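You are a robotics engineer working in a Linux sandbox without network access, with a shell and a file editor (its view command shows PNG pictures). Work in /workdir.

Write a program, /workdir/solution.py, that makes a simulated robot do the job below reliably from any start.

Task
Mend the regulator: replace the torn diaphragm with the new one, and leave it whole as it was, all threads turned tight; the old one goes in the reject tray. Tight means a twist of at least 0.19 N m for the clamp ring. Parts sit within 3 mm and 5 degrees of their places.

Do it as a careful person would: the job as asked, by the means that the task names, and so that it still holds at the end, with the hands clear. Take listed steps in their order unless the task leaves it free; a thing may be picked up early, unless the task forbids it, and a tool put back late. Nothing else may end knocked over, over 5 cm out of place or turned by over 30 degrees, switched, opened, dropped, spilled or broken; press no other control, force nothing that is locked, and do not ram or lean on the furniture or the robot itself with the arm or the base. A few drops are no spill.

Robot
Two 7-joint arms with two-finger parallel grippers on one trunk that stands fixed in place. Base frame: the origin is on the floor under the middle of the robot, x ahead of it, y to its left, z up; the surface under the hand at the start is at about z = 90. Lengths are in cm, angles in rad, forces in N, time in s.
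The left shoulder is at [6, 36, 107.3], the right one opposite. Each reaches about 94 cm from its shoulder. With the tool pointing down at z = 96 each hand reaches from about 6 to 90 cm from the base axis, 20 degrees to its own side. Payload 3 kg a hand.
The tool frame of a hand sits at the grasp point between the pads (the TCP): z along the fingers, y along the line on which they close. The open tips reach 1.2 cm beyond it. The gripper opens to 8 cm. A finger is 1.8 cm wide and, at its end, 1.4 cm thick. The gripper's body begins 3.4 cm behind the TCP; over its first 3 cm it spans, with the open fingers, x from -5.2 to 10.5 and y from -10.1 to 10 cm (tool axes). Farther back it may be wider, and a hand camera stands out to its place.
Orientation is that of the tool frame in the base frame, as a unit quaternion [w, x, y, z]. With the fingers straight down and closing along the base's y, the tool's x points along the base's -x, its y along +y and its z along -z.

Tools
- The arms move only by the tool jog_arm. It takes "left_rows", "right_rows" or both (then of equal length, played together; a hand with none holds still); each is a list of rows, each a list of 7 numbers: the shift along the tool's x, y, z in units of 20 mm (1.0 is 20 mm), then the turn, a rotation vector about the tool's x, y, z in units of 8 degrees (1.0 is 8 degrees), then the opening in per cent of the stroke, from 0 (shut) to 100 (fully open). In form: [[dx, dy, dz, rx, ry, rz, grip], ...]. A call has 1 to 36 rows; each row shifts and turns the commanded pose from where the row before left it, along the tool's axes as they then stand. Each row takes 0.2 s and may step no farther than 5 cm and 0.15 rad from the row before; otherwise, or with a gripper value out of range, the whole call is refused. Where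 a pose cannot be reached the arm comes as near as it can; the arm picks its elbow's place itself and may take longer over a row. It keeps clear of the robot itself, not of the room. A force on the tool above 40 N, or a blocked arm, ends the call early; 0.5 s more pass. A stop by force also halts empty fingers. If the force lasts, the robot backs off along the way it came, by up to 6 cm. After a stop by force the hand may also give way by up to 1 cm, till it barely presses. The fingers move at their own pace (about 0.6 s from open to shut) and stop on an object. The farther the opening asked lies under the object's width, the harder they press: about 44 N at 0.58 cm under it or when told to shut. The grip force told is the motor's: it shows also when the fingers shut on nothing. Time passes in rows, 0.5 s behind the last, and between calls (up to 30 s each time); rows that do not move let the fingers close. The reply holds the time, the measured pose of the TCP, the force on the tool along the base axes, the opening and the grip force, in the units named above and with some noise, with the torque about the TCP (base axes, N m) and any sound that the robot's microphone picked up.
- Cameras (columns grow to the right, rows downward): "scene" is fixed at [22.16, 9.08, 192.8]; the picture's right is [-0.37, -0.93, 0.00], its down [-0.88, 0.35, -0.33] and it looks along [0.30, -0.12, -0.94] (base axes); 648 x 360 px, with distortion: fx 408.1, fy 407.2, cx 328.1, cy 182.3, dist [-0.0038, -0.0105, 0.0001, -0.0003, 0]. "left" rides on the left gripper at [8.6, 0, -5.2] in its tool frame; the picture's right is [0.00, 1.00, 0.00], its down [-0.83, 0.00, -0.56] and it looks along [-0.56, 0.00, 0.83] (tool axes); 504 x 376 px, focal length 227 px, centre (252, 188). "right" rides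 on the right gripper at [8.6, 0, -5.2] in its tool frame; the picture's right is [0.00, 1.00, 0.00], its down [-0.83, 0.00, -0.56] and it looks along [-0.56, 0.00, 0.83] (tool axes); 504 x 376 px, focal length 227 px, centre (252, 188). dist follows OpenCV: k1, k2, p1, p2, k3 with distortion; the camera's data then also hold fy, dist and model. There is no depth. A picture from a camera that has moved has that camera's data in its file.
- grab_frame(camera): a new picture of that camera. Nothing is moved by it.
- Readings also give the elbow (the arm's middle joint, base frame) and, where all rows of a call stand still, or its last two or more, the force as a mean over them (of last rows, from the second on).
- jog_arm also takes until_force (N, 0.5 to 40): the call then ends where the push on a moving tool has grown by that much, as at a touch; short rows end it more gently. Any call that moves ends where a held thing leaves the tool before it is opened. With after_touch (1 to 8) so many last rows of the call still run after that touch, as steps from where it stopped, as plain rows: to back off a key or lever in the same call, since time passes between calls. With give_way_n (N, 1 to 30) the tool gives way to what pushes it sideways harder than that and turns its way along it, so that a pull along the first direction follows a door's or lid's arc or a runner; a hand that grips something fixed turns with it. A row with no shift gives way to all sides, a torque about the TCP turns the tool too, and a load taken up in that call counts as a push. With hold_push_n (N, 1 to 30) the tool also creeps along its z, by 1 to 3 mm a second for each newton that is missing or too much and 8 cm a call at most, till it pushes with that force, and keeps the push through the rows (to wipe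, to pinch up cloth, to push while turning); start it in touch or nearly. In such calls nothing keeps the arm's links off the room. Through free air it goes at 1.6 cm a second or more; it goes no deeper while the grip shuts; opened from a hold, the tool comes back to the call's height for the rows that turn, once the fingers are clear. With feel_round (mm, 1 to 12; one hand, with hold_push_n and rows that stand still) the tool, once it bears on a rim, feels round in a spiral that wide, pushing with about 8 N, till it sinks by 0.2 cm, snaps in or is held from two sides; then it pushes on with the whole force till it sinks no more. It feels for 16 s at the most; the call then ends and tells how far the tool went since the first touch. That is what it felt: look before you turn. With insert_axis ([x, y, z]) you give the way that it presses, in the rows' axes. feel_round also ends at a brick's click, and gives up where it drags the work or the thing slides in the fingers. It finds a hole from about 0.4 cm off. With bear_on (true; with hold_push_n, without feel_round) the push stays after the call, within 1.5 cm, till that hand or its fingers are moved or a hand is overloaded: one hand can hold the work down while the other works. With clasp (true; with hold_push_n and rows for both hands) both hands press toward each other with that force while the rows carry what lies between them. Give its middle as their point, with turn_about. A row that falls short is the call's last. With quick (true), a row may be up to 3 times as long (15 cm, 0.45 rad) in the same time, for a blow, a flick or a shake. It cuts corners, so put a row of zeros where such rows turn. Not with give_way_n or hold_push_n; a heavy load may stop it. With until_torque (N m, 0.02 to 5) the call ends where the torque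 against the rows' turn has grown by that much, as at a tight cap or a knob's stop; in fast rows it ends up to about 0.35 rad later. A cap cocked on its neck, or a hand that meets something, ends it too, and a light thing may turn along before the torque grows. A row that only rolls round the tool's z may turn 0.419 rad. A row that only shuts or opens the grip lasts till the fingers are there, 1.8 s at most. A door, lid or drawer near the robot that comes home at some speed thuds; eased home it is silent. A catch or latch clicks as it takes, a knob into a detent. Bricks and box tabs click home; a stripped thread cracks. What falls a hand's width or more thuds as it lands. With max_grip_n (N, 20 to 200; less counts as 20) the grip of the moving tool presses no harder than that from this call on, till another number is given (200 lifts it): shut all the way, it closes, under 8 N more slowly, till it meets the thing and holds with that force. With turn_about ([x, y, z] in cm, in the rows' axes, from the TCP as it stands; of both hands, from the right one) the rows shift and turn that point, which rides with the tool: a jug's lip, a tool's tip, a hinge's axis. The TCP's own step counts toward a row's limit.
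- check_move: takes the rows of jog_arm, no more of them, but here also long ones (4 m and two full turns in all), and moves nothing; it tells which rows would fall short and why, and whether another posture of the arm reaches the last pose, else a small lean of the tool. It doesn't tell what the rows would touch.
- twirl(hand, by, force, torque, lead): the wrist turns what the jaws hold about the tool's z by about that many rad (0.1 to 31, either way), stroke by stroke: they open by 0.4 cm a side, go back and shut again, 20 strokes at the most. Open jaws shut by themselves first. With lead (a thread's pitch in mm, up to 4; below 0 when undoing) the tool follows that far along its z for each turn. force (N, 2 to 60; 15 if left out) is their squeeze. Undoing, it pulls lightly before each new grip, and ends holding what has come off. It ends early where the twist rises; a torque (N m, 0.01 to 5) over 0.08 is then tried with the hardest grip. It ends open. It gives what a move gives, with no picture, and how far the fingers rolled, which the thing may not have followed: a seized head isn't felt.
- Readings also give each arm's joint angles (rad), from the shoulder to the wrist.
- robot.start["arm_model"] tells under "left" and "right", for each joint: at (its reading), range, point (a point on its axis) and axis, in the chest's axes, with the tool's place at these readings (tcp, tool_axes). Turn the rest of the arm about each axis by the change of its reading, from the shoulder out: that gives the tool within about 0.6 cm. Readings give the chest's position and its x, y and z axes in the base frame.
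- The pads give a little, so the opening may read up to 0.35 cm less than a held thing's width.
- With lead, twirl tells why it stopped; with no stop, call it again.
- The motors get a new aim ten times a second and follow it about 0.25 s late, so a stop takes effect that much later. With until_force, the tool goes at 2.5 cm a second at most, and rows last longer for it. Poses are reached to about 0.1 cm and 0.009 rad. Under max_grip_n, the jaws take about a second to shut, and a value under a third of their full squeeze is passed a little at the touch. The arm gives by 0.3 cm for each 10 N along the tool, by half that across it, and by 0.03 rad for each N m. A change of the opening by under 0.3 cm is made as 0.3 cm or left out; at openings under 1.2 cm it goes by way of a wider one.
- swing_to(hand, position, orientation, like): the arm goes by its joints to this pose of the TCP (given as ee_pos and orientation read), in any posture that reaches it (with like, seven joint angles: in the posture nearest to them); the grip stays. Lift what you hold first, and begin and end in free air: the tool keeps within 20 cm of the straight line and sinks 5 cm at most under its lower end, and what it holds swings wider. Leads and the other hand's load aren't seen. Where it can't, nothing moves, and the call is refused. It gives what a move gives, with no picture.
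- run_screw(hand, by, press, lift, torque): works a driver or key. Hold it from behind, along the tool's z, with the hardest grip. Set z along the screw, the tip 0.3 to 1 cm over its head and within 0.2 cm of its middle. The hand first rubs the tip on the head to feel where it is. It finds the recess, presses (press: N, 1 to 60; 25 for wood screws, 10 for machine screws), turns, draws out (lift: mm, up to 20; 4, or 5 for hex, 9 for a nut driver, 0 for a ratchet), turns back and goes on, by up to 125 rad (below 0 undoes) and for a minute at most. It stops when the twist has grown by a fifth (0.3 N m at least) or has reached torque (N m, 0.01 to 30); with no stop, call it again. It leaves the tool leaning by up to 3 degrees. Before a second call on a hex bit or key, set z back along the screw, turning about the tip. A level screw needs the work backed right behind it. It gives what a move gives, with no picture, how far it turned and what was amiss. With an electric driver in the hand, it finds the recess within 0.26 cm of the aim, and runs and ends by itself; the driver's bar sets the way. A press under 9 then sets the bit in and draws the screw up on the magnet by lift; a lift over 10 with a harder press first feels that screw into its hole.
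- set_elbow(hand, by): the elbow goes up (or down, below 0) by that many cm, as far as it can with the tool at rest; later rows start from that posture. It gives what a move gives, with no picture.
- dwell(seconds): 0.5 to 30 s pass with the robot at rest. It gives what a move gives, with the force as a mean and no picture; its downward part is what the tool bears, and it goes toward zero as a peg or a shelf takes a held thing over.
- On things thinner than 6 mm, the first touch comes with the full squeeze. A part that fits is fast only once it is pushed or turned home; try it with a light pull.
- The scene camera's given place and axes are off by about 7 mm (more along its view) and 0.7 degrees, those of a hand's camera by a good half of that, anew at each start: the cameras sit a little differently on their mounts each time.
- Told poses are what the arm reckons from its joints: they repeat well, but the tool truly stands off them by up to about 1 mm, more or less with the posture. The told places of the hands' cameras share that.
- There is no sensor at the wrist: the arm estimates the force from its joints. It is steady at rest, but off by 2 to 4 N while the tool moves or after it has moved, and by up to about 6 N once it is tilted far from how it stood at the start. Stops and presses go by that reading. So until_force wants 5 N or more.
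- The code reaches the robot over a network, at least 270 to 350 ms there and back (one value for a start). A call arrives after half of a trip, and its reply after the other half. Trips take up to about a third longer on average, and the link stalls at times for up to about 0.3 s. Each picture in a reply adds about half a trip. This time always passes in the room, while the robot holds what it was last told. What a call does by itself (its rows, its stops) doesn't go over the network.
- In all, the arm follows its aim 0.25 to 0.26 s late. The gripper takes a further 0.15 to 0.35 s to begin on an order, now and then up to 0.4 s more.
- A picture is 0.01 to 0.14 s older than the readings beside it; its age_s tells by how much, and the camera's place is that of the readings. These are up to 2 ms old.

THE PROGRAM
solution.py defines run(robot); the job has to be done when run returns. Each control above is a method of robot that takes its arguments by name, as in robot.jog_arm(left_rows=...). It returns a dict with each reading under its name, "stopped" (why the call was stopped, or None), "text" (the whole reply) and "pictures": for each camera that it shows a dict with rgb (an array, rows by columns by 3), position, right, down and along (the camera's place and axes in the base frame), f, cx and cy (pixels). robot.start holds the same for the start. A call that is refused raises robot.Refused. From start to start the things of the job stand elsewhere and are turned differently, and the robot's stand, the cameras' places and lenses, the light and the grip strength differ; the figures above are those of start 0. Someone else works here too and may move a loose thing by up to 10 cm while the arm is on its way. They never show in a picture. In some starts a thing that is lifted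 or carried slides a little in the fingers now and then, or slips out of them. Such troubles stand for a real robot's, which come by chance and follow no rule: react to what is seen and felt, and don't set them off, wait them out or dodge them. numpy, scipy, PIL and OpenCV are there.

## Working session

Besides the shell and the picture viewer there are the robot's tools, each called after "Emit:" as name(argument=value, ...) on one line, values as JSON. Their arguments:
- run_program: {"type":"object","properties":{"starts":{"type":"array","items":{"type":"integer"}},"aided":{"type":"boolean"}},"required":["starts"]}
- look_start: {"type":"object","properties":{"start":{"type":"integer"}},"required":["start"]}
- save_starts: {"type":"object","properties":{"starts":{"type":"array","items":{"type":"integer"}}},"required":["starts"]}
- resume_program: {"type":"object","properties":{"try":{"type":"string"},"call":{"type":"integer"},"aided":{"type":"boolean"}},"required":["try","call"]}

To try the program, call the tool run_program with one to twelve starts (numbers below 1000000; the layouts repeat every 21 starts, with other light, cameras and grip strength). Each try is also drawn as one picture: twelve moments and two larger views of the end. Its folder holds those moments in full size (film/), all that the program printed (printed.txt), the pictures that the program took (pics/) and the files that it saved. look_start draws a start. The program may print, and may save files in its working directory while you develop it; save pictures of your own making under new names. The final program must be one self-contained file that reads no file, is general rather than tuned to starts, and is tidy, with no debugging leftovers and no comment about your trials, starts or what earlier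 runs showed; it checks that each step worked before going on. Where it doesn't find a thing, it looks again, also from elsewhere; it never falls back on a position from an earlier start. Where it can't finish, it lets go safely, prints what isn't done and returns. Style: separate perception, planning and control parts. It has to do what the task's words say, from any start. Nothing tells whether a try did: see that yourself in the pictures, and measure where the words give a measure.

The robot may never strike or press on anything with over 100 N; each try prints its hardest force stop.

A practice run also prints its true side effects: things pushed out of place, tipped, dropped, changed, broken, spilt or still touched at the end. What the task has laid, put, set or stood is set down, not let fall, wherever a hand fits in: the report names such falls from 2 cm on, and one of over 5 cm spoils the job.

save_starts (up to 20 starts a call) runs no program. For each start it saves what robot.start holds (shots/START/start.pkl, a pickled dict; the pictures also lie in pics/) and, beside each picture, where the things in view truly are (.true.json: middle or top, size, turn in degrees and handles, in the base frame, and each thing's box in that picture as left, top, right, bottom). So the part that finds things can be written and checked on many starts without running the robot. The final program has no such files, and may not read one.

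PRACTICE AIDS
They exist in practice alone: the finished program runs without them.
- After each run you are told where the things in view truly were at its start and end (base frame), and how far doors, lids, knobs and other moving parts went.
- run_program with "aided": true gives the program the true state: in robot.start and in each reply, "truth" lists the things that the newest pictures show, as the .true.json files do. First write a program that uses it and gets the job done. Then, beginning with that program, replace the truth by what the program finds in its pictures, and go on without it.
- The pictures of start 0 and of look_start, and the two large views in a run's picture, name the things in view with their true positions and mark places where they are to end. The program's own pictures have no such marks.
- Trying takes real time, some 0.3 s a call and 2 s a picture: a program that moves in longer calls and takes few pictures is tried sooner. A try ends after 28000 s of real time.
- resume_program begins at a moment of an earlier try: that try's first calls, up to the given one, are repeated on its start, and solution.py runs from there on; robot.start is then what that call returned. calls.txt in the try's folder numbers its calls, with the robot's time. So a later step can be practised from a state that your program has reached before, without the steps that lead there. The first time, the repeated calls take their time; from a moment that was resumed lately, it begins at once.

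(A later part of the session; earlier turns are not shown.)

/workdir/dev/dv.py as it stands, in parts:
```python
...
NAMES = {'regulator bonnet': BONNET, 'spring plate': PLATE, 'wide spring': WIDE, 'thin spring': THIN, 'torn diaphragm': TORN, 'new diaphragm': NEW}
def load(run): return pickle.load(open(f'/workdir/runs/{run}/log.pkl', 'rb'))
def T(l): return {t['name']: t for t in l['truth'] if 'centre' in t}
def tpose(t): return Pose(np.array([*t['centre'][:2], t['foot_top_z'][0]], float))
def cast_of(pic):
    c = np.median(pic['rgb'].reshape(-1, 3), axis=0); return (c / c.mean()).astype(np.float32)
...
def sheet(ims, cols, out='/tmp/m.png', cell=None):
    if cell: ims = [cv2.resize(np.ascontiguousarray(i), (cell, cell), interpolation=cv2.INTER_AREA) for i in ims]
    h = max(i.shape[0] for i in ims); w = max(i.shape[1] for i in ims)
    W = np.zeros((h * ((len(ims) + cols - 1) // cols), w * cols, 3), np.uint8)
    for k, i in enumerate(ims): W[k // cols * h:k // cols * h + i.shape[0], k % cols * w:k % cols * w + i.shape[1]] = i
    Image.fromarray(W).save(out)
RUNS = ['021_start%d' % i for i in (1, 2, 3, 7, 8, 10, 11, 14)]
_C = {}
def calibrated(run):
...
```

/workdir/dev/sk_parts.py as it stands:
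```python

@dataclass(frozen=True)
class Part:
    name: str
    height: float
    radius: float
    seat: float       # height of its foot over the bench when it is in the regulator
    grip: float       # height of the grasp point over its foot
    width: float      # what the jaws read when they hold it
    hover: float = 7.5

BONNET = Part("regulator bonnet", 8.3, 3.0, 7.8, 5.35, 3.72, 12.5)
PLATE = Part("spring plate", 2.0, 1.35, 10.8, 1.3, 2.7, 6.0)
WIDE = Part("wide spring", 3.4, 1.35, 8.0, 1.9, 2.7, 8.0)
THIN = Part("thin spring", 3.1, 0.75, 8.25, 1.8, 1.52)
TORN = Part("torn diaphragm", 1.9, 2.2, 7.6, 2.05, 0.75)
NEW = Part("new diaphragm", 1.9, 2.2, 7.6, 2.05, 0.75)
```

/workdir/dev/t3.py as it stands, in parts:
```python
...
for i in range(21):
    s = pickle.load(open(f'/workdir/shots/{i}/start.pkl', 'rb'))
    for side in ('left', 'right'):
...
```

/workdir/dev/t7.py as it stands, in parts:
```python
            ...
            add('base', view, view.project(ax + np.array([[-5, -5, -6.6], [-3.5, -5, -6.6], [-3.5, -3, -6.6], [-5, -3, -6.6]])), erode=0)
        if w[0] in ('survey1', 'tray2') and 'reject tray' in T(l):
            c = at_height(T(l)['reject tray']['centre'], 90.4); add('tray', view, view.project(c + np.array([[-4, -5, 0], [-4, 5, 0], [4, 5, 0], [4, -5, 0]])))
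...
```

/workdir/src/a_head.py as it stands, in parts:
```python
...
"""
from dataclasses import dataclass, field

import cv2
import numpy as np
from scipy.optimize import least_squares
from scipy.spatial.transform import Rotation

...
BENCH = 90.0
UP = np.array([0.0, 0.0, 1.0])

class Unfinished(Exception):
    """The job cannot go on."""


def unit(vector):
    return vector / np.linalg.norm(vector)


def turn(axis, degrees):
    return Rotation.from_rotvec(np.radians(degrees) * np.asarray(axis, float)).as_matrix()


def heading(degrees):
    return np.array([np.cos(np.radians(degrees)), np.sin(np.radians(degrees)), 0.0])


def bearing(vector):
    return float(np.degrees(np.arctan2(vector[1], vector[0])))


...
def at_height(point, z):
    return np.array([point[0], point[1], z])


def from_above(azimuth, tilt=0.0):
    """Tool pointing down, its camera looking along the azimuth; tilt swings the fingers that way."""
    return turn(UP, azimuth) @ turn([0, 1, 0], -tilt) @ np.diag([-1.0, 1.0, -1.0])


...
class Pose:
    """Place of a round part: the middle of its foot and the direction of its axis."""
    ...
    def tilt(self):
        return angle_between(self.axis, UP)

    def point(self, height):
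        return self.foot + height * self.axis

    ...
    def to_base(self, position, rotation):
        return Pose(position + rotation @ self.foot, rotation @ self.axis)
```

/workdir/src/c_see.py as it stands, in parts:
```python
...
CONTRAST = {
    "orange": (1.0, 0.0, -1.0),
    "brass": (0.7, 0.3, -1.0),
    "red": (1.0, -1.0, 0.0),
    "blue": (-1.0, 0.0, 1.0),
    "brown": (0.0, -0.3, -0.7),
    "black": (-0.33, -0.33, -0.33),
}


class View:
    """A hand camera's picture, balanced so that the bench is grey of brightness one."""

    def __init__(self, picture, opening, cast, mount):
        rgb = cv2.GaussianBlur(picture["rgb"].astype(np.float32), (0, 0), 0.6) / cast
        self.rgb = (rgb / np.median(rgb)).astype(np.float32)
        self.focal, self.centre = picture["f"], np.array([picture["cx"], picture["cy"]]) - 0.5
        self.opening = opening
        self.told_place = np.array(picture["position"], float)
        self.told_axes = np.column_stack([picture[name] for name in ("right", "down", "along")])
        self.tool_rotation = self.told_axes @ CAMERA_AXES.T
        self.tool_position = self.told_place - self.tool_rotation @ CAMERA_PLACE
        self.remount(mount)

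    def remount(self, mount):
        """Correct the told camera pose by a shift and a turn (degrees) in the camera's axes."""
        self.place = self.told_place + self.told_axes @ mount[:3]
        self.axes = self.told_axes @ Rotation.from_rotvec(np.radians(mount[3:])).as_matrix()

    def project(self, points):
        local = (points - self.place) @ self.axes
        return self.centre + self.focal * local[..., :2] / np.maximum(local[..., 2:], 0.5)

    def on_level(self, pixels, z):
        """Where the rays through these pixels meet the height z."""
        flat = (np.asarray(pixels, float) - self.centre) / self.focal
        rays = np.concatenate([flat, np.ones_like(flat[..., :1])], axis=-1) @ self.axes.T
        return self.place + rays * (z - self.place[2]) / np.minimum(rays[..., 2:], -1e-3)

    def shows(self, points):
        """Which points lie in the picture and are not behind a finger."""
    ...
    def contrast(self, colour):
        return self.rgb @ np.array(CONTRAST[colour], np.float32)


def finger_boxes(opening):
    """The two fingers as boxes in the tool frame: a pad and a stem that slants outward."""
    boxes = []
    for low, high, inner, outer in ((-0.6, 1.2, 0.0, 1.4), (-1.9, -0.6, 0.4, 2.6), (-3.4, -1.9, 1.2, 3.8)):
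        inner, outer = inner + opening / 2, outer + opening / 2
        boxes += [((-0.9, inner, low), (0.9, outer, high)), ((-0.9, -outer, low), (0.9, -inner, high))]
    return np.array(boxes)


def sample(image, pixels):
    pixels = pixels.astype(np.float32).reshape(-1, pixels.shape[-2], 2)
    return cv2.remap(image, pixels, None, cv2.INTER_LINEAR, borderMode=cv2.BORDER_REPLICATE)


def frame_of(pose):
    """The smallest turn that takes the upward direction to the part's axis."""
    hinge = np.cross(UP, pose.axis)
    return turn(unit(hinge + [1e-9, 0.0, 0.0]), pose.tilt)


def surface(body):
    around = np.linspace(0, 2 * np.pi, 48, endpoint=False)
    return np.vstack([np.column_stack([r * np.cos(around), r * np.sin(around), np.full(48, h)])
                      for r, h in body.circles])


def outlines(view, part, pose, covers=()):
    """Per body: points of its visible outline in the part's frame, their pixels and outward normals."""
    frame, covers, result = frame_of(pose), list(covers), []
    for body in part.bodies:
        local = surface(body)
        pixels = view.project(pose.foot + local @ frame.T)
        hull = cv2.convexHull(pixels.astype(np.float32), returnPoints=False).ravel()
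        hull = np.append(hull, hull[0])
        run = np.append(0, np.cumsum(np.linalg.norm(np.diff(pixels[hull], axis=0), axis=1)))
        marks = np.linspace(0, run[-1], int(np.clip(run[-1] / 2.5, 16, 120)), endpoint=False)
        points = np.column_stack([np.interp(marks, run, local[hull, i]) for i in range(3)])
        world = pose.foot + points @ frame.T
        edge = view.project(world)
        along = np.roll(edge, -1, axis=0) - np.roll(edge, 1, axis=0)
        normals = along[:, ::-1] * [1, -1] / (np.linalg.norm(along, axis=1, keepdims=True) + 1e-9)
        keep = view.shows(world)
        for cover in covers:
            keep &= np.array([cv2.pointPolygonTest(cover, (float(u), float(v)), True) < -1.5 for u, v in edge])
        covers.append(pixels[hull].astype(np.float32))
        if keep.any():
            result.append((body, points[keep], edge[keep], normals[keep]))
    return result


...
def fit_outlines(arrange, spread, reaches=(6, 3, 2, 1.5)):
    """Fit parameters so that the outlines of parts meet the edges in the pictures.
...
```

View /tmp/m.png

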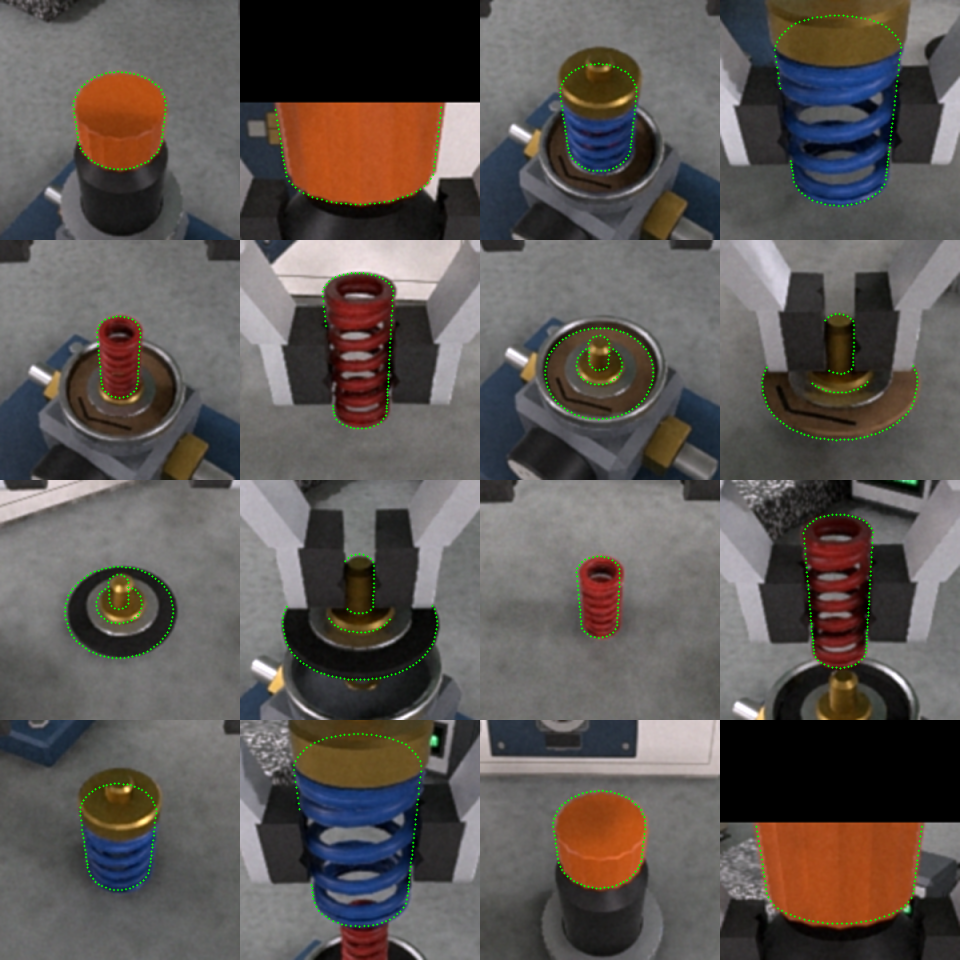

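```bash
cd /workdir && cat > src/b_parts.py <<'EOF'


@dataclass(frozen=True, eq=False)
class Body:
    """A convex piece of a round part: its colour and the (radius, height) circles that span it."""
    colour: str
    circles: tuple

    @property
    def middle(self):
        return (self.circles[0][1] + self.circles[-1][1]) / 2

    def raised(self, by):
        return Body(self.colour, tuple((radius, height + by) for radius, height in self.circles))


@dataclass(frozen=True, eq=False)
class Part:
    name: str
    bodies: tuple   # what the camera sees of it, topmost first; it is sought by the last one
    height: float
    radius: float
    seat: float     # height of its foot over the bench when it is in the regulator
    lead: float     # how far over the seat it is still clear of what it goes over or into
    grip: float     # height of the grasp point over its foot
    width: float    # the jaws' opening when they hold it there
    hover: float    # height over its foot from which the hand looks at it


STEM = Body("brass", ((0.38, 0.65), (0.38, 1.84), (0.28, 1.94)))
COLLAR = Body("brass", ((0.93, 0.47), (0.9, 0.6)))
WASHER = Body("steel", ((1.4, 0.25), (1.4, 0.4)))
RUBBER = ((2.21, 0.0), (2.21, 0.24))
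KNOB = Body("orange", ((1.595, 6.64), (1.57, 8.3)))
PIN = Body("brass", ((0.42, 1.45), (0.42, 2.0), (0.32, 2.1)))
DISC = Body("brass", ((1.37, 0.69), (1.37, 1.35), (1.27, 1.45)))
WIDE_COILS = Body("blue", ((1.22, -0.08), (1.34, 0.04), (1.34, 3.33), (1.22, 3.45)))
THIN_COILS = Body("red", ((0.67, -0.04), (0.75, 0.04), (0.75, 3.1), (0.67, 3.18)))

BONNET = Part("bonnet", (KNOB,), 8.3, 3.0, 7.8, 6.1, 5.35, 3.72, 12.5)
PLATE = Part("spring plate", (PIN, DISC), 2.1, 1.37, 10.8, 1.8, 1.6, 2.72, 6.5)
WIDE = Part("wide spring", (WIDE_COILS,), 3.4, 1.35, 8.0, 4.2, 1.9, 2.68, 8.0)
THIN = Part("thin spring", (THIN_COILS,), 3.1, 0.75, 8.25, 2.2, 1.8, 1.52, 7.5)
TORN = Part("torn diaphragm", (STEM, COLLAR, WASHER, Body("brown", RUBBER)), 1.9, 2.2, 7.6, 2.2, 2.05, 0.76, 7.5)
NEW = replace(TORN, name="new diaphragm", bodies=(STEM, COLLAR, WASHER, Body("black", RUBBER)))

# The plate may stay on the wide spring and be carried with it.
PLATE_RISE = PLATE.seat - WIDE.seat
CAPPED = replace(WIDE, bodies=(PIN.raised(PLATE_RISE), DISC.raised(PLATE_RISE), WIDE_COILS),
                 height=PLATE_RISE + PLATE.height)
EOF
python - <<'EOF'
import re
p='/workdir/src/a_head.py'; s=open(p).read()
s=s.replace("from dataclasses import dataclass, field\n","from dataclasses import dataclass, field, replace\nfrom functools import lru_cache\nfrom itertools import product\n").replace("from scipy.optimize import least_squares\n","")
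open(p,'w').write(s)
p='/workdir/src/c_see.py'; s=open(p).read()
s=s.replace('''    "black": (-0.33, -0.33, -0.33),
}
''','''    "black": (-0.33, -0.33, -0.33),
    "steel": (0.0, 0.2, 0.5),
}

# Ranges of hue, saturation and brightness.
SHADES = {
    "orange": ((11, 29), (0.6, 1.0), (0.6, 9.0)),
    "brass": ((33, 60), (0.36, 1.0), (0.3, 9.0)),
    "red": ((-16, 11), (0.42, 1.0), (0.2, 9.0)),
    "blue": ((217, 250), (0.5, 1.0), (0.2, 9.0)),
    "navy": ((198, 222), (0.28, 0.65), (0.25, 1.1)),
    "brown": ((12, 35), (0.24, 0.62), (0.22, 1.4)),
    "black": ((-60, 300), (0.0, 0.4), (0.0, 0.42)),
    "white": ((-60, 300), (0.0, 0.22), (1.28, 9.0)),
    "grey": ((-60, 300), (0.0, 0.2), (0.5, 9.0)),
}
''')
s=s.replace('''        self.focal, self.centre''','''        self.hsv = cv2.cvtColor(self.rgb, cv2.COLOR_RGB2HSV)
        self.hsv[..., 0] = (self.hsv[..., 0] + 60) % 360 - 60
        self.focal, self.centre''')
s=s.replace('''        self.remount(mount)

''','''        self.remount(mount)
        self.masks = {}
        self.fingers = np.zeros(rgb.shape[:2], np.uint8)
        for box in finger_boxes(opening):
            self.paint(self.fingers, self.tool_position + np.array(list(product(*box.T))) @ self.tool_rotation.T)

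''',1)
s=s.replace('''        return self.rgb @ np.array(CONTRAST[colour], np.float32)
''','''        return self.rgb @ np.array(CONTRAST[colour], np.float32)

    def mask(self, colour):
        """The pixels of this colour, with the gaps between a spring's coils closed."""
        if colour not in self.masks:
            low, high = np.array(SHADES[colour]).T
            mask = np.all((self.hsv >= low) & (self.hsv <= high), axis=-1).astype(np.uint8)
            kernel = cv2.getStructuringElement(cv2.MORPH_ELLIPSE, (7, 7) if colour in ("red", "blue") else (3, 3))
            self.masks[colour] = cv2.morphologyEx(mask, cv2.MORPH_CLOSE, kernel) * (self.fingers == 0)
        return self.masks[colour]

    def patches(self, colour):
        """The convex outlines of the patches of this colour, largest patch first."""
        found = cv2.findContours(self.mask(colour), cv2.RETR_EXTERNAL, cv2.CHAIN_APPROX_SIMPLE)[0]
        found = sorted((patch for patch in found if cv2.contourArea(patch) > 15), key=cv2.contourArea, reverse=True)
        return [cv2.convexHull(patch)[:, 0].astype(np.float32) for patch in found]

    def paint(self, image, points, value=1):
        """Fill the hull of the points, as seen from here, into the image."""
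        corners = np.round(np.clip(self.project(points), -2000, 2000) * 16).astype(np.int32)
        cv2.fillConvexPoly(image, cv2.convexHull(corners), value, shift=4)
        return image
''')
s=s.replace('''def surface(body):''','''@lru_cache(maxsize=None)
def surface(body):''')
s=s.replace('''def outlines(view, part, pose, covers=()):
    """Per body: points of its visible outline in the part's frame, their pixels and outward normals."""
    frame, covers, result = frame_of(pose), list(covers), []
    for body in part.bodies:
''','''def front_to_back(view, part, pose):
    over = (view.place - pose.point(part.bodies[-1].middle)) @ pose.axis > 0
    return part.bodies if over else part.bodies[::-1]


def outlines(view, part, pose):
    """Per body: points of its visible outline in the part's frame, their pixels and outward normals."""
    frame, covers, result = frame_of(pose), [], []
    for body in front_to_back(view, part, pose):
''')
open(p,'w').write(s)
EOF
cat > src/d_find.py <<'EOF'


@dataclass
class Sighting:
    part: Part
    pose: Pose
    likeness: float


def centre_of(outline):
    moments = cv2.moments(outline)
    return np.array([moments["m10"], moments["m01"]]) / max(moments["m00"], 1e-6)


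def regions(view, part, pose):
    """Per colour, the pixels in which the part would show it."""
    colours = list(dict.fromkeys(body.colour for body in part.bodies))
    labels, frame = np.zeros_like(view.fingers), frame_of(pose)
    for body in front_to_back(view, part, pose)[::-1]:
        view.paint(labels, pose.foot + surface(body) @ frame.T, 1 + colours.index(body.colour))
    labels[view.fingers > 0] = 0
    return labels, colours


def likeness(view, part, pose):
    """From 0 to 1: how well the picture's colours fill the part's shape there and end with it."""
    labels, colours = regions(view, part, pose)
    left, top, width, height = cv2.boundingRect(labels)
    if width * height < 20:
        return 0.0
    rim = 2 + min(width, height) // 6
    window = np.s_[max(top - rim, 0):top + height + rim, max(left - rim, 0):left + width + rim]
    labels = labels[window]
    near = cv2.dilate(labels, cv2.getStructuringElement(cv2.MORPH_ELLIPSE, (2 * rim + 1, 2 * rim + 1))) > 0
    shares, weights = [], []
    for index, colour in enumerate(colours, 1):
        if colour in SHADES:
            due, seen = labels == index, near & (view.mask(colour)[window] > 0)
            shares.append(np.sum(due & seen) / max(np.sum(due | seen), 1))
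            weights.append(np.sqrt(np.sum(due | seen)) + 1e-6)
    return float(np.average(shares, weights=weights))


def candidates(view, part, level):
    """Pixels in the middle of patches that have the part's colour and about its size."""
    body = part.bodies[-1]
    for outline in view.patches(body.colour):
        pixel = centre_of(outline)
        upright = view.on_level(pixel, level + body.middle) - body.middle * UP + surface(body)
        due = cv2.contourArea(cv2.convexHull(view.project(upright).astype(np.float32)))
        if 0.25 * due < cv2.contourArea(outline) < 3.0 * due:
            yield pixel


def find_standing(view, part, foot, within):
    """The best match for the part standing on the level of the given foot, at most so far from it."""
    body, guesses = part.bodies[-1], [foot]
    for pixel in candidates(view, part, foot[2]):
        target = view.on_level(pixel, foot[2] + body.middle)
        guess = target - body.middle * UP
        labels, colours = regions(view, part, Pose(guess))
        shown = cv2.findNonZero((labels == 1 + colours.index(body.colour)).astype(np.uint8))
        if shown is not None and len(shown) > 15 and np.linalg.norm(guess - foot) < within + 1.0:
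            guesses.append(guess + target - view.on_level(centre_of(cv2.convexHull(shown)), target[2]))
    guess = max(guesses, key=lambda at: likeness(view, part, Pose(at)))
    shift, _ = fit_outlines(lambda xy: [(view, part, Pose(guess + [*xy, 0.0]))], [0.5, 0.5])
    pose = Pose(guess + [*shift, 0.0])
    return Sighting(part, pose, likeness(view, part, pose))


def find_in_hand(view, part, hold):
    """The held part's pose in the tool frame, free to have slid along the pads and swung between them."""
    def slid(values):
        axis = turn([0, 1, 0], values[3]) @ hold.axis
        return Pose(turn([0, 1, 0], values[3]) @ hold.foot + values[:3], axis)

    def arrange(values):
        return [(view, part, slid(values).to_base(view.tool_position, view.tool_rotation))]

    values, support = fit_outlines(arrange, [0.15, 0.1, 0.3, 1.0], (10, 6, 3, 2, 1.5))
    return Sighting(part, slid(values), likeness(*arrange(values)[0])), values, support
EOF
cat > dev/t8.py <<'EOF'
from dv import *
import time
rng=np.random.default_rng(0); D={}; H={}
for run in RUNS:
    L=calibrated(run)
    for i,l in enumerate(L):
        w=l['tag'].split(' ',1)
        if w[0] in('hover','placed') and w[1] in T(l):
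            p=NAMES[w[1]]; t=tpose(T(l)[w[1]]); t.foot[:2]+=l['axis_err']
            if p is THIN and t.foot[2]>95: t.foot[2]=98.25
            if p is WIDE: p=CAPPED
            key=(w[1],'seat' if t.foot[2]>95 else 'bench',l['side'])
            off=rng.normal(size=3)*[1,1,0]*(0.1 if t.foot[2]>95 else 1.5)
            s=find_standing(l['view'],p,t.foot+off,8)
            other={CAPPED:WIDE,NEW:TORN,TORN:NEW}.get(p,PLATE)
            o=find_standing(l['view'],other,t.foot+off,8)
            D.setdefault(key,[]).append([*(s.pose.foot-t.foot)[:2],s.likeness,o.likeness])
        if w[0]=='grip':
            h=[m for m in L[i:] if m['tag']=='held '+w[1]][:1]
            if not h or w[1] not in T(L[i-1]): continue
            p=NAMES[w[1]]; p=CAPPED if p is WIDE else p
            hold=Pose(l['R'].T@(-p.grip*UP),l['R'].T@UP)
            a,va,sa=find_in_hand(l['view'],p,hold); b,vb,sb=find_in_hand(h[0]['view'],p,hold)
            H.setdefault(w[1],[]).append([*(vb-va),a.likeness,b.likeness,sa,sb,*va])
for k,d in sorted(D.items()):
    d=np.array(d); print(k,len(d),'mean',d[:,:2].mean(0),'max',np.abs(d[:,:2]).max(0),'like %.2f %.2f'%(d[:,2].min(),np.median(d[:,2])),'other %.2f'%d[:,3].max())
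for k,d in H.items():
    d=np.array(d); print(k,len(d),'sd',d[:,:4].std(0),'max',np.abs(d[:,:4]).max(0),'like/support min',d[:,4:8].min(0),'abs',d[:,8:].mean(0),d[:,8:].std(0))
EOF
cd dev && time python t8.py
```

```text
('new diaphragm', 'bench', 'right') 12 mean [0.01 0.01] max [0.1  0.05] like 0.81 0.89 other 0.37
('new diaphragm', 'seat', 'right') 7 mean [ 0.01 -0.01] max [0.06 0.06] like 0.75 0.79 other 0.34
('regulator bonnet', 'bench', 'right') 14 mean [-0.03 -0.  ] max [0.06 0.04] like 0.94 0.94 other 0.00
('regulator bonnet', 'seat', 'right') 14 mean [0.03 0.02] max [0.09 0.05] like 0.93 0.94 other 0.30
('thin spring', 'bench', 'right') 15 mean [ 0.01 -0.02] max [0.04 0.07] like 0.92 0.95 other 0.47
('thin spring', 'seat', 'right') 14 mean [0.04 0.01] max [0.13 0.05] like 0.91 0.94 other 0.25
('torn diaphragm', 'bench', 'left') 12 mean [-0.01 -0.02] max [0.14 0.1 ] like 0.88 0.91 other 0.17
('torn diaphragm', 'bench', 'right') 7 mean [-0.02 -0.02] max [0.04 0.09] like 0.91 0.93 other 0.95
('torn diaphragm', 'seat', 'right') 7 mean [0.01 0.01] max [0.05 0.05] like 0.78 0.79 other 0.33
('wide spring', 'bench', 'right') 14 mean [-0.   -0.01] max [0.05 0.07] like 0.89 0.90 other 0.46
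('wide spring', 'seat', 'right') 14 mean [-0.01 -0.01] max [0.03 0.1 ] like 0.87 0.89 other 0.46
regulator bonnet 14 sd [0.05 0.02 0.03 0.42] max [0.11 0.05 0.09 0.88] like/support min [0.68 0.68 0.79 0.67] abs [ 0.01  0.02 -0.   -0.02] [0.05 0.01 0.06 0.27]
wide spring 14 sd [0.03 0.01 0.02 0.37] max [0.06 0.02 0.04 0.72] like/support min [0.84 0.84 0.65 0.71] abs [0.01 0.   0.   0.07] [0.07 0.03 0.06 0.25]
thin spring 14 sd [0.1  0.02 0.09 0.24] max [0.17 0.05 0.16 0.57] like/support min [0.86 0.85 0.53 0.53] abs [-0.05  0.01  0.03 -0.  ] [0.06 0.01 0.08 0.12]
torn diaphragm 13 sd [0.16 0.03 0.13 0.33] max [0.27 0.06 0.23 0.79] like/support min [0.47 0.63 0.44 0.34] abs [ 0.   -0.01 -0.03  0.17] [0.1  0.03 0.1  0.28]
new diaphragm 7 sd [0.02 0.   0.06 0.64] max [0.03 0.01 0.16 1.33] like/support min [0.72 0.52 0.68 0.64] abs [ 0.06  0.01 -0.1   0.6 ] [0.06 0.01 0.05 0.42]
real	0m12.843s
user	0m11.685s
sys	0m1.294s
```

```bash
cd /workdir && python - <<'EOF'
p='/workdir/src/d_find.py'; s=open(p).read()
s=s[:s.index('def find_in_hand')]
s+='''def find_in_hand(view, part, hold):
    """The held part's pose in the tool frame, free to have slid along its axis and swung between the pads."""
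    def slid(values):
        swing = turn([0, 1, 0], values[2])
        return Pose(swing @ hold.point(values[0]) + [0.0, values[1], 0.0], swing @ hold.axis)

    def seen(values):
        return view, part, slid(values).to_base(view.tool_position, view.tool_rotation)

    drop = max(np.arange(-2.0, 0.5, 0.1), key=lambda by: likeness(*seen([by, 0.0, 0.0])) - 0.03 * abs(by))
    first = np.array([drop, 0.0, 0.0])
    values = first + fit_outlines(lambda change: [seen(first + change)], [0.3, 0.1, 1.0])[0]
    return Sighting(part, slid(values), likeness(*seen(values)))


def crossings(views, part):
    """Points at which the pictures agree on a patch of the part's colour."""
    levels = BENCH + np.arange(0.0, 18.0, 0.2)
    others = [(view, np.array(list(candidates(view, part, BENCH)))) for view in views[1:]]
    others = [(view, pixels) for view, pixels in others if len(pixels)]
    for pixel in candidates(views[0], part, BENCH) if others else ():
        ray = np.array([views[0].on_level(pixel, z) for z in levels])
        gaps = sum(np.minimum(np.linalg.norm(view.project(ray)[:, None] - pixels, axis=2).min(axis=1), 20.0)
                   for view, pixels in others)
        if gaps.min() < 14.0 * len(others):
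            yield ray[np.argmin(gaps)]


def find_lying(views, part, wanted):
    """The best match for the part in any attitude, at a point that wanted(point) accepts."""
    middle = part.bodies[-1].middle
    axes = [UP, -UP] + [turn(heading(azimuth), tilt) @ UP for tilt in (35, 62, 90, 118, 145)
                        for azimuth in range(0, 360, 24)]

    def rate(pose):
        return Sighting(part, pose, float(np.mean([likeness(view, part, pose) for view in views])))

    def refine(pose):
        def moved(values):
            axis = frame_of(pose) @ unit(np.array([*np.radians(values[3:]), 1.0]))
            return Pose(pose.point(middle) + values[:3] - middle * axis, axis)
        return moved(fit_outlines(lambda values: [(view, part, moved(values)) for view in views],
                                  [0.5, 0.5, 0.5, 15.0, 15.0], (6, 4, 3, 2, 1.5))[0])

    rough = [rate(Pose(point - middle * axis, axis)) for point in crossings(views, part) if wanted(point) for axis in axes]
    rough.sort(key=lambda sighting: -sighting.likeness)
    return max((rate(refine(sighting.pose)) for sighting in rough[:5]), key=lambda s: s.likeness, default=None)


@dataclass
class Box:
    """A thing with a rectangular footprint: its middle on the bench and the bearing of its shorter sides."""
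    centre: np.ndarray
    azimuth: float


def whole(view, outline):
    return outline.min() > 1 and np.all(outline.max(axis=0) < np.array(view.fingers.shape[::-1]) - 2)


def find_knob(views):
    """The foot of the bonnet in the regulator, from the orange knob on it."""
    level = BENCH + BONNET.seat
    found = [find_standing(view, BONNET, view.on_level(pixel, level + KNOB.middle) - KNOB.middle * UP, 1.0)
             for view in views for pixel in candidates(view, BONNET, level)]
    found = [sighting for sighting in found if sighting.likeness > 0.7 and has_base(views, sighting.pose.foot)]
    return max(found, key=lambda sighting: sighting.likeness).pose.foot if found else None


def base_pixels(view, point):
    """The navy pixels of the regulator's base plate, as places around the given point."""
    rows, columns = np.nonzero(cv2.erode(view.mask("navy"), np.ones((2, 2), np.uint8)))
    places = view.on_level(np.column_stack([columns, rows]), BENCH + BASE[2]) - point
    return places[np.linalg.norm(places[:, :2], axis=1) < np.hypot(*BASE[:2]) + 0.5, :2]


def has_base(views, point):
    return any(len(base_pixels(view, point)) > 300 for view in views)


def find_base(views, axis):
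    places = np.vstack([base_pixels(view, axis) for view in views])

    def covered(azimuth):
        return np.sum(np.all(np.abs(places @ turn(UP, azimuth)[:2, :2]) < BASE[:2], axis=1))

    azimuths = np.arange(-90, 90, 2)
    counts = np.array([covered(azimuth) for azimuth in azimuths], float)
    return Box(axis, float(azimuths[np.argmax(counts)]))


def find_tray(views):
    for view in views:
        for outline in view.patches("red")[:3]:
            rim = view.on_level(outline, BENCH + TRAY[2])[:, :2].astype(np.float32)
            centre, sides, angle = cv2.minAreaRect(rim)
            if whole(view, outline) and np.all(np.abs(np.sort(sides) - 2 * TRAY[:2]) < 3.0):
                return Box(at_height(centre, BENCH), angle + 90.0 * (sides[0] > sides[1]))
    return None


def find_leaflet(views):
    """The leaflet, from the straight foot of its white front."""
    found = []
    for view in views:
        for outline in view.patches("white")[:3]:
            corners = view.on_level(cv2.approxPolyDP(outline, 3.0, True)[:, 0], BENCH)
            for first, second in zip(corners, np.roll(corners, -1, axis=0)):
                length, across = np.linalg.norm(second - first), np.cross(UP, second - first)
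                across = unit(across * np.sign(across @ (corners.mean(axis=0) - first)) + 1e-9)
                error = abs(length - 2 * LEAFLET[1])
                if across @ (first - view.place) > 0 and across[0] > 0.6 and error < 0.3 * LEAFLET[1]:
                    found.append((error, Box((first + second) / 2 + LEAFLET[0] * across, bearing(across))))
    return min(found, key=lambda item: item[0])[1] if found else None


def is_bare(views, spot, radius):
    """Whether one of the pictures shows nothing but the bench there."""
    rim = spot + radius * np.array([heading(azimuth) for azimuth in range(0, 360, 30)])
    for view in views:
        if view.shows(rim).all() and view.mask("grey")[view.paint(np.zeros_like(view.fingers), rim) > 0].mean() > 0.93:
            return True
    return False


def calibrate(views, foot):
    """Fit a hand camera's true mounting, and the regulator's axis, to its pictures of the knob."""
    def arrange(values):
        for view in views:
            view.remount(values[2:])
            yield view, BONNET, Pose(foot + [*values[:2], 0.0])

    values, support = fit_outlines(arrange, [1.0, 1.0, 0.4, 0.4, 1.0, 0.5, 0.5, 0.5], (40, 25, 12, 6, 3, 2, 1.5))
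    return foot + [*values[:2], 0.0], values[2:], support
'''
open(p,'w').write(s)
p='/workdir/src/b_parts.py'; s=open(p).read()
s+='''
# Half depth, half width and height of the things that stay where they are.
BASE = np.array([5.5, 7.5, 1.2])
TRAY = np.array([5.5, 7.0, 3.0])
LEAFLET = np.array([9.65, 21.0, 26.5])
'''
open(p,'w').write(s)
EOF
sed -i 's/a,va,sa=find_in_hand(l\[.view.\],p,hold); b,vb,sb=find_in_hand(h\[0\]\[.view.\],p,hold)/a=find_in_hand(l["view"],p,hold); b=find_in_hand(h[0]["view"],p,hold); vec=lambda q: np.r_[q.pose.foot-hold.foot, np.degrees(q.pose.axis[0]-hold.axis[0])]; va,vb,sa,sb=vec(a),vec(b),0,0/' dev/t8.py
cat > dev/t9.py <<'EOF'
from dv import *
import json
def report(tag,views,t):
    k=find_knob(views); lf=find_leaflet(views); tr=find_tray(views)
    ax=np.array(t['regulator bonnet']['centre'])
    e=lambda b,n,o: 'none' if b is None else ('?' if n not in t else '%s %.0f'%((b.centre-t[n]['centre'])[:2],(b.azimuth-t[n]['yaw']-o+90)%180-90))
    print(tag,'knob',None if k is None else (k-ax)[:2],'base',find_base(views,at_height(k,90)).azimuth,'leaf',e(lf,'leaflet',90),'tray',e(tr,'reject tray',90))
for r in (1,2,3,5,7,8,10,11,13,14,17,18):
    L=[l for l in load('021_start%d'%r) if l['tag'].startswith('survey')]
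    cast=cast_of(L[0]['pic']); t={}
    for l in L: t.update(T(l))
    report(r,[View(l['pic'],8,cast,np.zeros(6)) for l in L],t)
for i in range(21):
    s=pickle.load(open(f'/workdir/shots/{i}/start.pkl','rb')); t={}
    for c in ('left','right','scene'):
        j=json.load(open(f'/workdir/shots/{i}/pics/000_{c}.true.json')); j=j if isinstance(j,list) else j.get('things',j)
        t.update({q['name']:q for q in j if 'centre' in q})
    report('s%d'%i,[View(s['pictures'][c],8,cast_of(s['pictures'][c]),np.zeros(6)) for c in ('right','left')],t)
EOF
cd dev && python t8.py | tail -5; time python t9.py
```

```text
regulator bonnet 14 sd [0.09 0.05 0.03 0.89] max [0.17 0.14 0.06 1.69] like/support min [0.72 0.71 0.   0.  ] abs [-0.01  0.02  0.07  0.09] [0.05 0.02 0.14 0.53]
wide spring 14 sd [0.02 0.01 0.01 0.47] max [0.03 0.01 0.04 0.85] like/support min [0.83 0.83 0.   0.  ] abs [ 0.    0.    0.01 -0.02] [0.02 0.02 0.06 0.48]
thin spring 14 sd [0.02 0.02 0.05 0.56] max [0.03 0.05 0.09 0.85] like/support min [0.86 0.85 0.   0.  ] abs [-0.01  0.01  0.    0.2 ] [0.01 0.02 0.08 0.33]
torn diaphragm 13 sd [0.02 0.03 0.15 0.52] max [0.04 0.06 0.53 0.96] like/support min [0.45 0.62 0.   0.  ] abs [ 0.01 -0.01  0.02 -0.33] [0.01 0.03 0.14 0.34]
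new diaphragm 7 sd [0.01 0.01 0.05 0.33] max [0.02 0.02 0.13 0.58] like/support min [0.71 0.52 0.   0.  ] abs [ 0.03  0.01 -0.04 -0.8 ] [0.01 0.01 0.09 0.39]
1 knob [-0.22 -0.2 ] base -2.0 leaf [ 0.46 -0.15] 0 tray [-0.34 -0.7 ] 0
2 knob [0.24 0.02] base 0.0 leaf [ 0.86 -0.31] 1 tray none
3 knob [-0.54 -0.21] base 0.0 leaf [ 0.34 -0.79] -1 tray [-0.35 -0.56] -0
5 knob [-0.6  -0.17] base 0.0 leaf ? tray [-0.68 -0.49] -1
7 knob [0.39 0.04] base 0.0 leaf [ 1.19 -0.32] -2 tray [ 0.24 -0.41] -0
8 knob [0.5  0.47] base 0.0 leaf [ 1.07 -0.31] 0 tray [ 0.06 -0.14] 0
10 knob [-0.04 -0.7 ] base 0.0 leaf [ 0.73 -0.03] 1 tray [ 0.36 -1.23] -0
11 knob [0.66 0.18] base 0.0 leaf [1.55 0.08] 1 tray [ 0.68 -0.1 ] -0
13 knob [-0.3  -0.45] base 2.0 leaf ? tray [-0.15 -1.01] -0
14 knob [ 0.24 -0.  ] base 0.0 leaf [0.84 0.04] -0 tray [ 0.27 -0.91] 0
17 knob [0.94 0.91] base 4.0 leaf none tray [0.03 0.39] 0
18 knob [-0.03  0.5 ] base 0.0 leaf ? tray [-0.35 -0.14] -0
s0 knob [-0.57  0.53] base 0.0 leaf [0.11 0.09] -0 tray none
s1 knob [-0.21 -0.01] base 0.0 leaf [0.44 0.04] 1 tray [-0.6   0.27] 0
s2 knob [0.08 0.5 ] base 0.0 leaf [ 0.84 -0.14] 1 tray [0.09 0.1 ] 0
s3 knob [ 0.03 -0.3 ] base 0.0 leaf [0.19 0.44] -0 tray [-0.09  0.19] -0
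s4 knob [0.26 0.05] base 2.0 leaf [ 0.82 -0.8 ] -1 tray [-0.46 -0.4 ] -0
s5 knob [-0.41 -0.28] base -2.0 leaf ? tray [-0.78  0.25] 0
s6 knob [-0.23 -0.16] base 2.0 leaf [1.18 0.02] 1 tray [-0.28 -0.11] -0
s7 knob [-0.18  0.31] base 0.0 leaf ? tray [ 0.17 -0.61] -0
s8 knob [0.46 0.47] base 0.0 leaf [ 1.14 -0.22] -0 tray [-0.21  0.14] -0
s9 knob [-0.48  0.27] base 0.0 leaf [0.08 0.82] -0 tray ?
s10 knob [-0.07 -0.52] base -2.0 leaf ? tray [-0.14 -0.23] -0
s11 knob [-0.27 -0.42] base 0.0 leaf [1.62 0.4 ] 1 tray [-0.51  0.11] -0
s12 knob [-0.13  0.06] base -2.0 leaf [0.28 1.  ] 0 tray [-0.37  0.16] 0
s13 knob [-0.19 -0.49] base 2.0 leaf ? tray [-0.74 -0.46] -0
s14 knob [ 0.18 -0.33] base 0.0 leaf [0.86 0.01] 0 tray [ 0.4  -0.67] -0
s15 knob [-0.14 -0.08] base 0.0 leaf ? tray [-0.29  0.25] -0
s16 knob [-0.48  0.55] base -2.0 leaf ? tray [-0.54  0.02] -0
s17 knob [0.86 0.93] base 8.0 leaf none tray [0.05 0.45] 0
s18 knob [-0.14  0.49] base 0.0 leaf [1.11 1.15] -1 tray [0.02 0.26] -0
s19 knob [ 0.12 -0.01] base 0.0 leaf ? tray [-0.58 -1.43] -0
s20 knob [ 0.27 -0.6 ] base -2.0 leaf ? tray [-0.12 -0.17] -0
real	0m3.373s
user	0m3.320s
sys	0m0.252s
```

```bash
cd /workdir && cat > /tmp/v1.py <<'EOF'
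import sys; sys.path.insert(0,'/workdir/dev')
from dv import *
ims=[]
L=[l for l in load('021_start17') if l['tag'].startswith('survey')]
cast=cast_of(L[0]['pic']); print(cast)
for l in L:
    v=View(l['pic'],8,cast,np.zeros(6)); ims.append(l['pic']['rgb']); ims.append(np.dstack([v.mask('white')*255,v.mask('grey')*80,v.mask('navy')*255]).astype(np.uint8))
sheet(ims,2)
for run in RUNS:
    L=calibrated(run)
    for i,l in enumerate(L):
        w=l['tag'].split(' ',1)
        if w[0] in('grip','held') and w[1]=='torn diaphragm':
            hold=Pose(l['R'].T@(-TORN.grip*UP),l['R'].T@UP); a=find_in_hand(l['view'],TORN,hold); print(run,w[0],l['side'],a.pose.foot-hold.foot,'%.2f'%a.likeness,end=' | ')
    print()
EOF
python /tmp/v1.py
```

```text
[0.99 1.04 0.97]
021_start1 grip right [ 0.01 -0.03  0.47] 0.47 | 021_start1 held right [-0.    0.03 -0.05] 0.82 | 021_start1 grip left [ 0.02 -0.05 -0.04] 0.68 | 021_start1 held left [-0.01 -0.08 -0.03] 0.81 | 
021_start2 grip right [ 0.02  0.   -0.1 ] 0.45 | 021_start2 held right [ 0.02  0.04 -0.08] 0.69 | 021_start2 grip left [ 0.02 -0.04  0.02] 0.85 | 021_start2 held left [ 0.01 -0.07 -0.02] 0.82 | 

021_start7 grip right [-0.   -0.01 -0.1 ] 0.49 | 021_start7 held right [ 0.01  0.03 -0.07] 0.80 | 021_start7 grip left [ 0.03 -0.06  0.06] 0.87 | 021_start7 held left [ 0.01 -0.07  0.07] 0.76 | 
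021_start8 grip right [-0.    0.02  0.1 ] 0.54 | 021_start8 held right [ 0.03 -0.    0.11] 0.76 | 021_start8 grip left [ 0.01 -0.02 -0.03] 0.71 | 021_start8 held left [ 0.01 -0.08 -0.06] 0.76 | 
021_start10 grip right [0.01 0.02 0.03] 0.49 | 021_start10 held right [0.02 0.03 0.12] 0.84 | 021_start10 grip left [ 0.02 -0.02 -0.13] 0.75 | 021_start10 held left [-0.   -0.04 -0.15] 0.62 | 
021_start11 grip right [-0.01 -0.   -0.04] 0.54 | 021_start11 held right [ 0.02  0.03 -0.02] 0.78 | 021_start11 grip left [0.03 0.02 0.02] 0.72 | 021_start11 held left [ 0.   -0.01 -0.02] 0.79 | 
021_start14 grip right [ 0.    0.   -0.06] 0.56 | 021_start14 held right [ 0.01  0.02 -0.06] 0.79 | 
```

View /tmp/m.png

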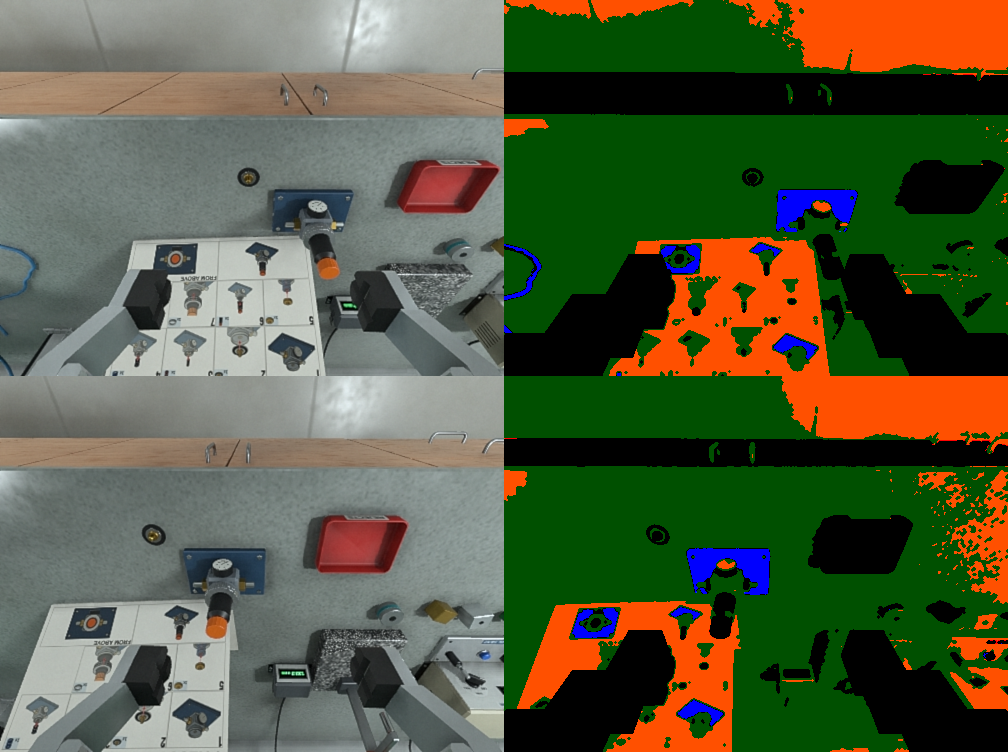

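```bash
cd /workdir && python - <<'EOF'
p='/workdir/src/d_find.py'; s=open(p).read()
a=s.index('def find_leaflet'); b=s.index('def is_bare')
s=s[:a]+'''def leaflet_front(across, up):
    """Points of the leaflet's leaning front, in its own frame; up runs from 0 at the foot to 1 at the top."""
    return np.array([(-LEAFLET[0] * (1 - s), y, LEAFLET[2] * s) for y in across for s in up])


def find_leaflet(views, axis):
    """The leaflet behind the regulator: white on its front and not white just around it."""
    half = LEAFLET[1]
    across, up = np.linspace(1 - half, half - 1, 11), np.linspace(0.03, 0.7, 6)
    inside = np.vstack([leaflet_front(across, up), leaflet_front(across, [0.03])])
    around = np.vstack([leaflet_front([-half - 1, half + 1], up), leaflet_front(across, [-0.03])])

    def white(points):
        shares = []
        for view in views:
            pixels = view.project(points)
            seen = cv2.remap((view.fingers == 0).astype(np.uint8), pixels.astype(np.float32), None, cv2.INTER_NEAREST)
            shares.append([(sample(view.mask("white"), pixels) * seen).sum(axis=1), seen.sum(axis=1)])
        hits, counts = np.sum(shares, axis=0)
        return hits / (counts + 5.0)

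    def best(middle, xs, ys, azimuths):
        centres, rated = middle + np.array(list(product(xs, ys, [0.0])))[:, None], []
        for azimuth in azimuths:
            spin = turn(UP, azimuth).T
            scores = white(centres + inside @ spin) - white(centres + around @ spin)
            rated.append((scores.max(), Box(centres[np.argmax(scores), 0], azimuth)))
        return max(rated, key=lambda item: item[0])

    _, rough = best(axis, np.arange(10, 36, 1.5), np.arange(-44, 45, 2.0), range(-30, 31, 5))
    steps = np.arange(-4, 5)
    score, fine = best(rough.centre, 0.4 * steps, 0.5 * steps, rough.azimuth + steps)
    return fine if score > 0.45 else None


'''+s[b:]
a=s.index('def crossings'); b=s.index('def find_lying')
s=s[:a]+'''def crossings(views, part):
    """Points at which at least two of the pictures agree on a patch of the part's colour."""
    levels = BENCH + np.arange(0.0, 18.0, 0.2)
    patches = [(view, np.array(list(candidates(view, part, BENCH)))) for view in views]
    points = []
    for (first, pixels), (second, others) in combinations([pair for pair in patches if len(pair[1])], 2):
        for pixel in pixels:
            ray = np.array([first.on_level(pixel, z) for z in levels])
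            gaps = np.linalg.norm(second.project(ray)[:, None] - others, axis=2).min(axis=1)
            point = ray[np.argmin(gaps)]
            if gaps.min() < 9.0 and all(np.linalg.norm(point - known) > 0.4 for known in points):
                points.append(point)
    return points


'''+s[b:]
s=s.replace("float(np.mean([likeness(view, part, pose) for view in views])))","float(np.mean(sorted(likeness(view, part, pose) for view in views)[-2:])))")
open(p,'w').write(s)
p='/workdir/src/a_head.py'; s=open(p).read()
s=s.replace("from itertools import product","from itertools import combinations, product")
a=s.index('def from_above'); b=s.index('@dataclass\nclass Pose')
s=s[:a]+s[b:]
s+='''

@dataclass(frozen=True)
class Stance:
    """Pose of a tool: pointing down, its camera looking along the azimuth, then swung that way by the tilt."""
    position: np.ndarray
    azimuth: float = 0.0
    tilt: float = 0.0

    @property
    def rotation(self):
        return turn(UP, self.azimuth) @ turn([0, 1, 0], -self.tilt) @ np.diag([-1.0, 1.0, -1.0])

    def at(self, position):
        return replace(self, position=position)

    def raised(self, by):
        return self.at(self.position + by * UP)

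    def path_to(self, goal, step, turn_step=7.0):
        """Evenly spaced stances up to the goal."""
        shift, spin, swing = goal.position - self.position, goal.azimuth - self.azimuth, goal.tilt - self.tilt
        count = int(np.ceil(max(np.linalg.norm(shift) / step, np.hypot(spin, swing) / turn_step, 1.0)))
        return [Stance(self.position + share * shift, self.azimuth + share * spin, self.tilt + share * swing)
                for share in np.arange(1, count + 1) / count]
'''
s=s.replace('''class Unfinished(Exception):
    """The job cannot go on."""
''','''class Unfinished(Exception):
    """The job cannot go on."""


class Setback(Unfinished):
    """A step went wrong in a way that a new look and a new try may mend."""
''')
open(p,'w').write(s)
p='/workdir/src/b_parts.py'; s=open(p).read()
s=s.replace('''    hover: float    # height over its foot from which the hand looks at it
''','''    hover: float    # height over its foot from which the hand looks at it
    waist: tuple    # (height, width) at which it is taken when it has fallen over
    reversible: bool = False
''')
a=s.index('BONNET = Part'); b=s.index('NEW = replace')
s=s[:a]+'''BONNET = Part("bonnet", (KNOB,), height=8.3, radius=3.0, seat=7.8, lead=6.1,
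              grip=5.35, width=3.72, hover=12.5, waist=(4.6, 3.72))
PLATE = Part("spring plate", (PIN, DISC), height=2.1, radius=1.37, seat=10.8, lead=1.8,
             grip=1.8, width=2.72, hover=6.5, waist=(1.07, 2.72))
WIDE = Part("wide spring", (WIDE_COILS,), height=3.4, radius=1.35, seat=8.0, lead=4.2,
            grip=1.9, width=2.68, hover=8.0, waist=(2.4, 2.68), reversible=True)
THIN = Part("thin spring", (THIN_COILS,), height=3.1, radius=0.75, seat=8.25, lead=2.2,
            grip=1.8, width=1.52, hover=7.5, waist=(2.2, 1.52), reversible=True)
TORN = Part("torn diaphragm", (STEM, COLLAR, WASHER, Body("brown", RUBBER)), height=1.9, radius=2.2, seat=7.6,
            lead=2.2, grip=2.05, width=0.76, hover=7.5, waist=(0.12, 4.4))
'''+s[b:]
open(p,'w').write(s)
EOF
sed -i 's/lf=find_leaflet(views)/lf=find_leaflet(views,at_height(k,90))/' dev/t9.py; cd dev; time python t9.py | cut -c1-80
```

```text
1 knob [-0.22 -0.2 ] base -2.0 leaf [-0.22 -0.  ] 0 tray [-0.34 -0.7 ] 0
2 knob [0.24 0.02] base 0.0 leaf [0.74 0.32] -1 tray none
3 knob [-0.54 -0.21] base 0.0 leaf [ 0.26 -0.11] -1 tray [-0.35 -0.56] -0
5 knob [-0.6  -0.17] base 0.0 leaf ? tray [-0.68 -0.49] -1
7 knob [0.39 0.04] base 0.0 leaf [0.39 0.04] -2 tray [ 0.24 -0.41] -0
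8 knob [0.5  0.47] base 0.0 leaf [ 1.3  -0.23] -1 tray [ 0.06 -0.14] 0
10 knob [-0.04 -0.7 ] base 0.0 leaf [0.56 0.1 ] -1 tray [ 0.36 -1.23] -0
11 knob [0.66 0.18] base 0.0 leaf [1.66 0.28] -1 tray [ 0.68 -0.1 ] -0
13 knob [-0.3  -0.45] base 2.0 leaf ? tray [-0.15 -1.01] -0
14 knob [ 0.24 -0.  ] base 0.0 leaf [0.74 0.6 ] -1 tray [ 0.27 -0.91] 0
17 knob [0.94 0.91] base 4.0 leaf ? tray [0.03 0.39] 0
18 knob [-0.03  0.5 ] base 0.0 leaf ? tray [-0.35 -0.14] -0
s0 knob [-0.57  0.53] base 0.0 leaf [0.23 0.43] -1 tray none
s1 knob [-0.21 -0.01] base 0.0 leaf [0.59 0.19] 0 tray [-0.6   0.27] 0
s2 knob [0.08 0.5 ] base 0.0 leaf [0.98 0.3 ] 0 tray [0.09 0.1 ] 0
s3 knob [ 0.03 -0.3 ] base 0.0 leaf [0.03 0.3 ] -1 tray [-0.09  0.19] -0
s4 knob [0.26 0.05] base 2.0 leaf [ 0.26 -0.05] 0 tray [-0.46 -0.4 ] -0
s5 knob [-0.41 -0.28] base -2.0 leaf ? tray [-0.78  0.25] 0
s6 knob [-0.23 -0.16] base 2.0 leaf [ 0.97 -0.56] 1 tray [-0.28 -0.11] -0
s7 knob [-0.18  0.31] base 0.0 leaf ? tray [ 0.17 -0.61] -0
s8 knob [0.46 0.47] base 0.0 leaf [ 0.86 -0.23] -2 tray [-0.21  0.14] -0
s9 knob [-0.48  0.27] base 0.0 leaf [0.12 1.27] 0 tray ?
s10 knob [-0.07 -0.52] base -2.0 leaf ? tray [-0.14 -0.23] -0
s11 knob [-0.27 -0.42] base 0.0 leaf [ 0.73 -0.32] 1 tray [-0.51  0.11] -0
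s12 knob [-0.13  0.06] base -2.0 leaf [0.57 1.06] 0 tray [-0.37  0.16] 0
s13 knob [-0.19 -0.49] base 2.0 leaf ? tray [-0.74 -0.46] -0
s14 knob [ 0.18 -0.33] base 0.0 leaf [0.28 0.77] -1 tray [ 0.4  -0.67] -0
s15 knob [-0.14 -0.08] base 0.0 leaf ? tray [-0.29  0.25] -0
s16 knob [-0.48  0.55] base -2.0 leaf ? tray [-0.54  0.02] -0
s17 knob [0.86 0.93] base 8.0 leaf ? tray [0.05 0.45] 0
s18 knob [-0.14  0.49] base 0.0 leaf [1.06 0.89] -4 tray [0.02 0.26] -0
s19 knob [ 0.12 -0.01] base 0.0 leaf ? tray [-0.58 -1.43] -0
s20 knob [ 0.27 -0.6 ] base -2.0 leaf ? tray [-0.12 -0.17] -0
real	0m7.337s
user	0m6.299s
sys	0m0.811s
```

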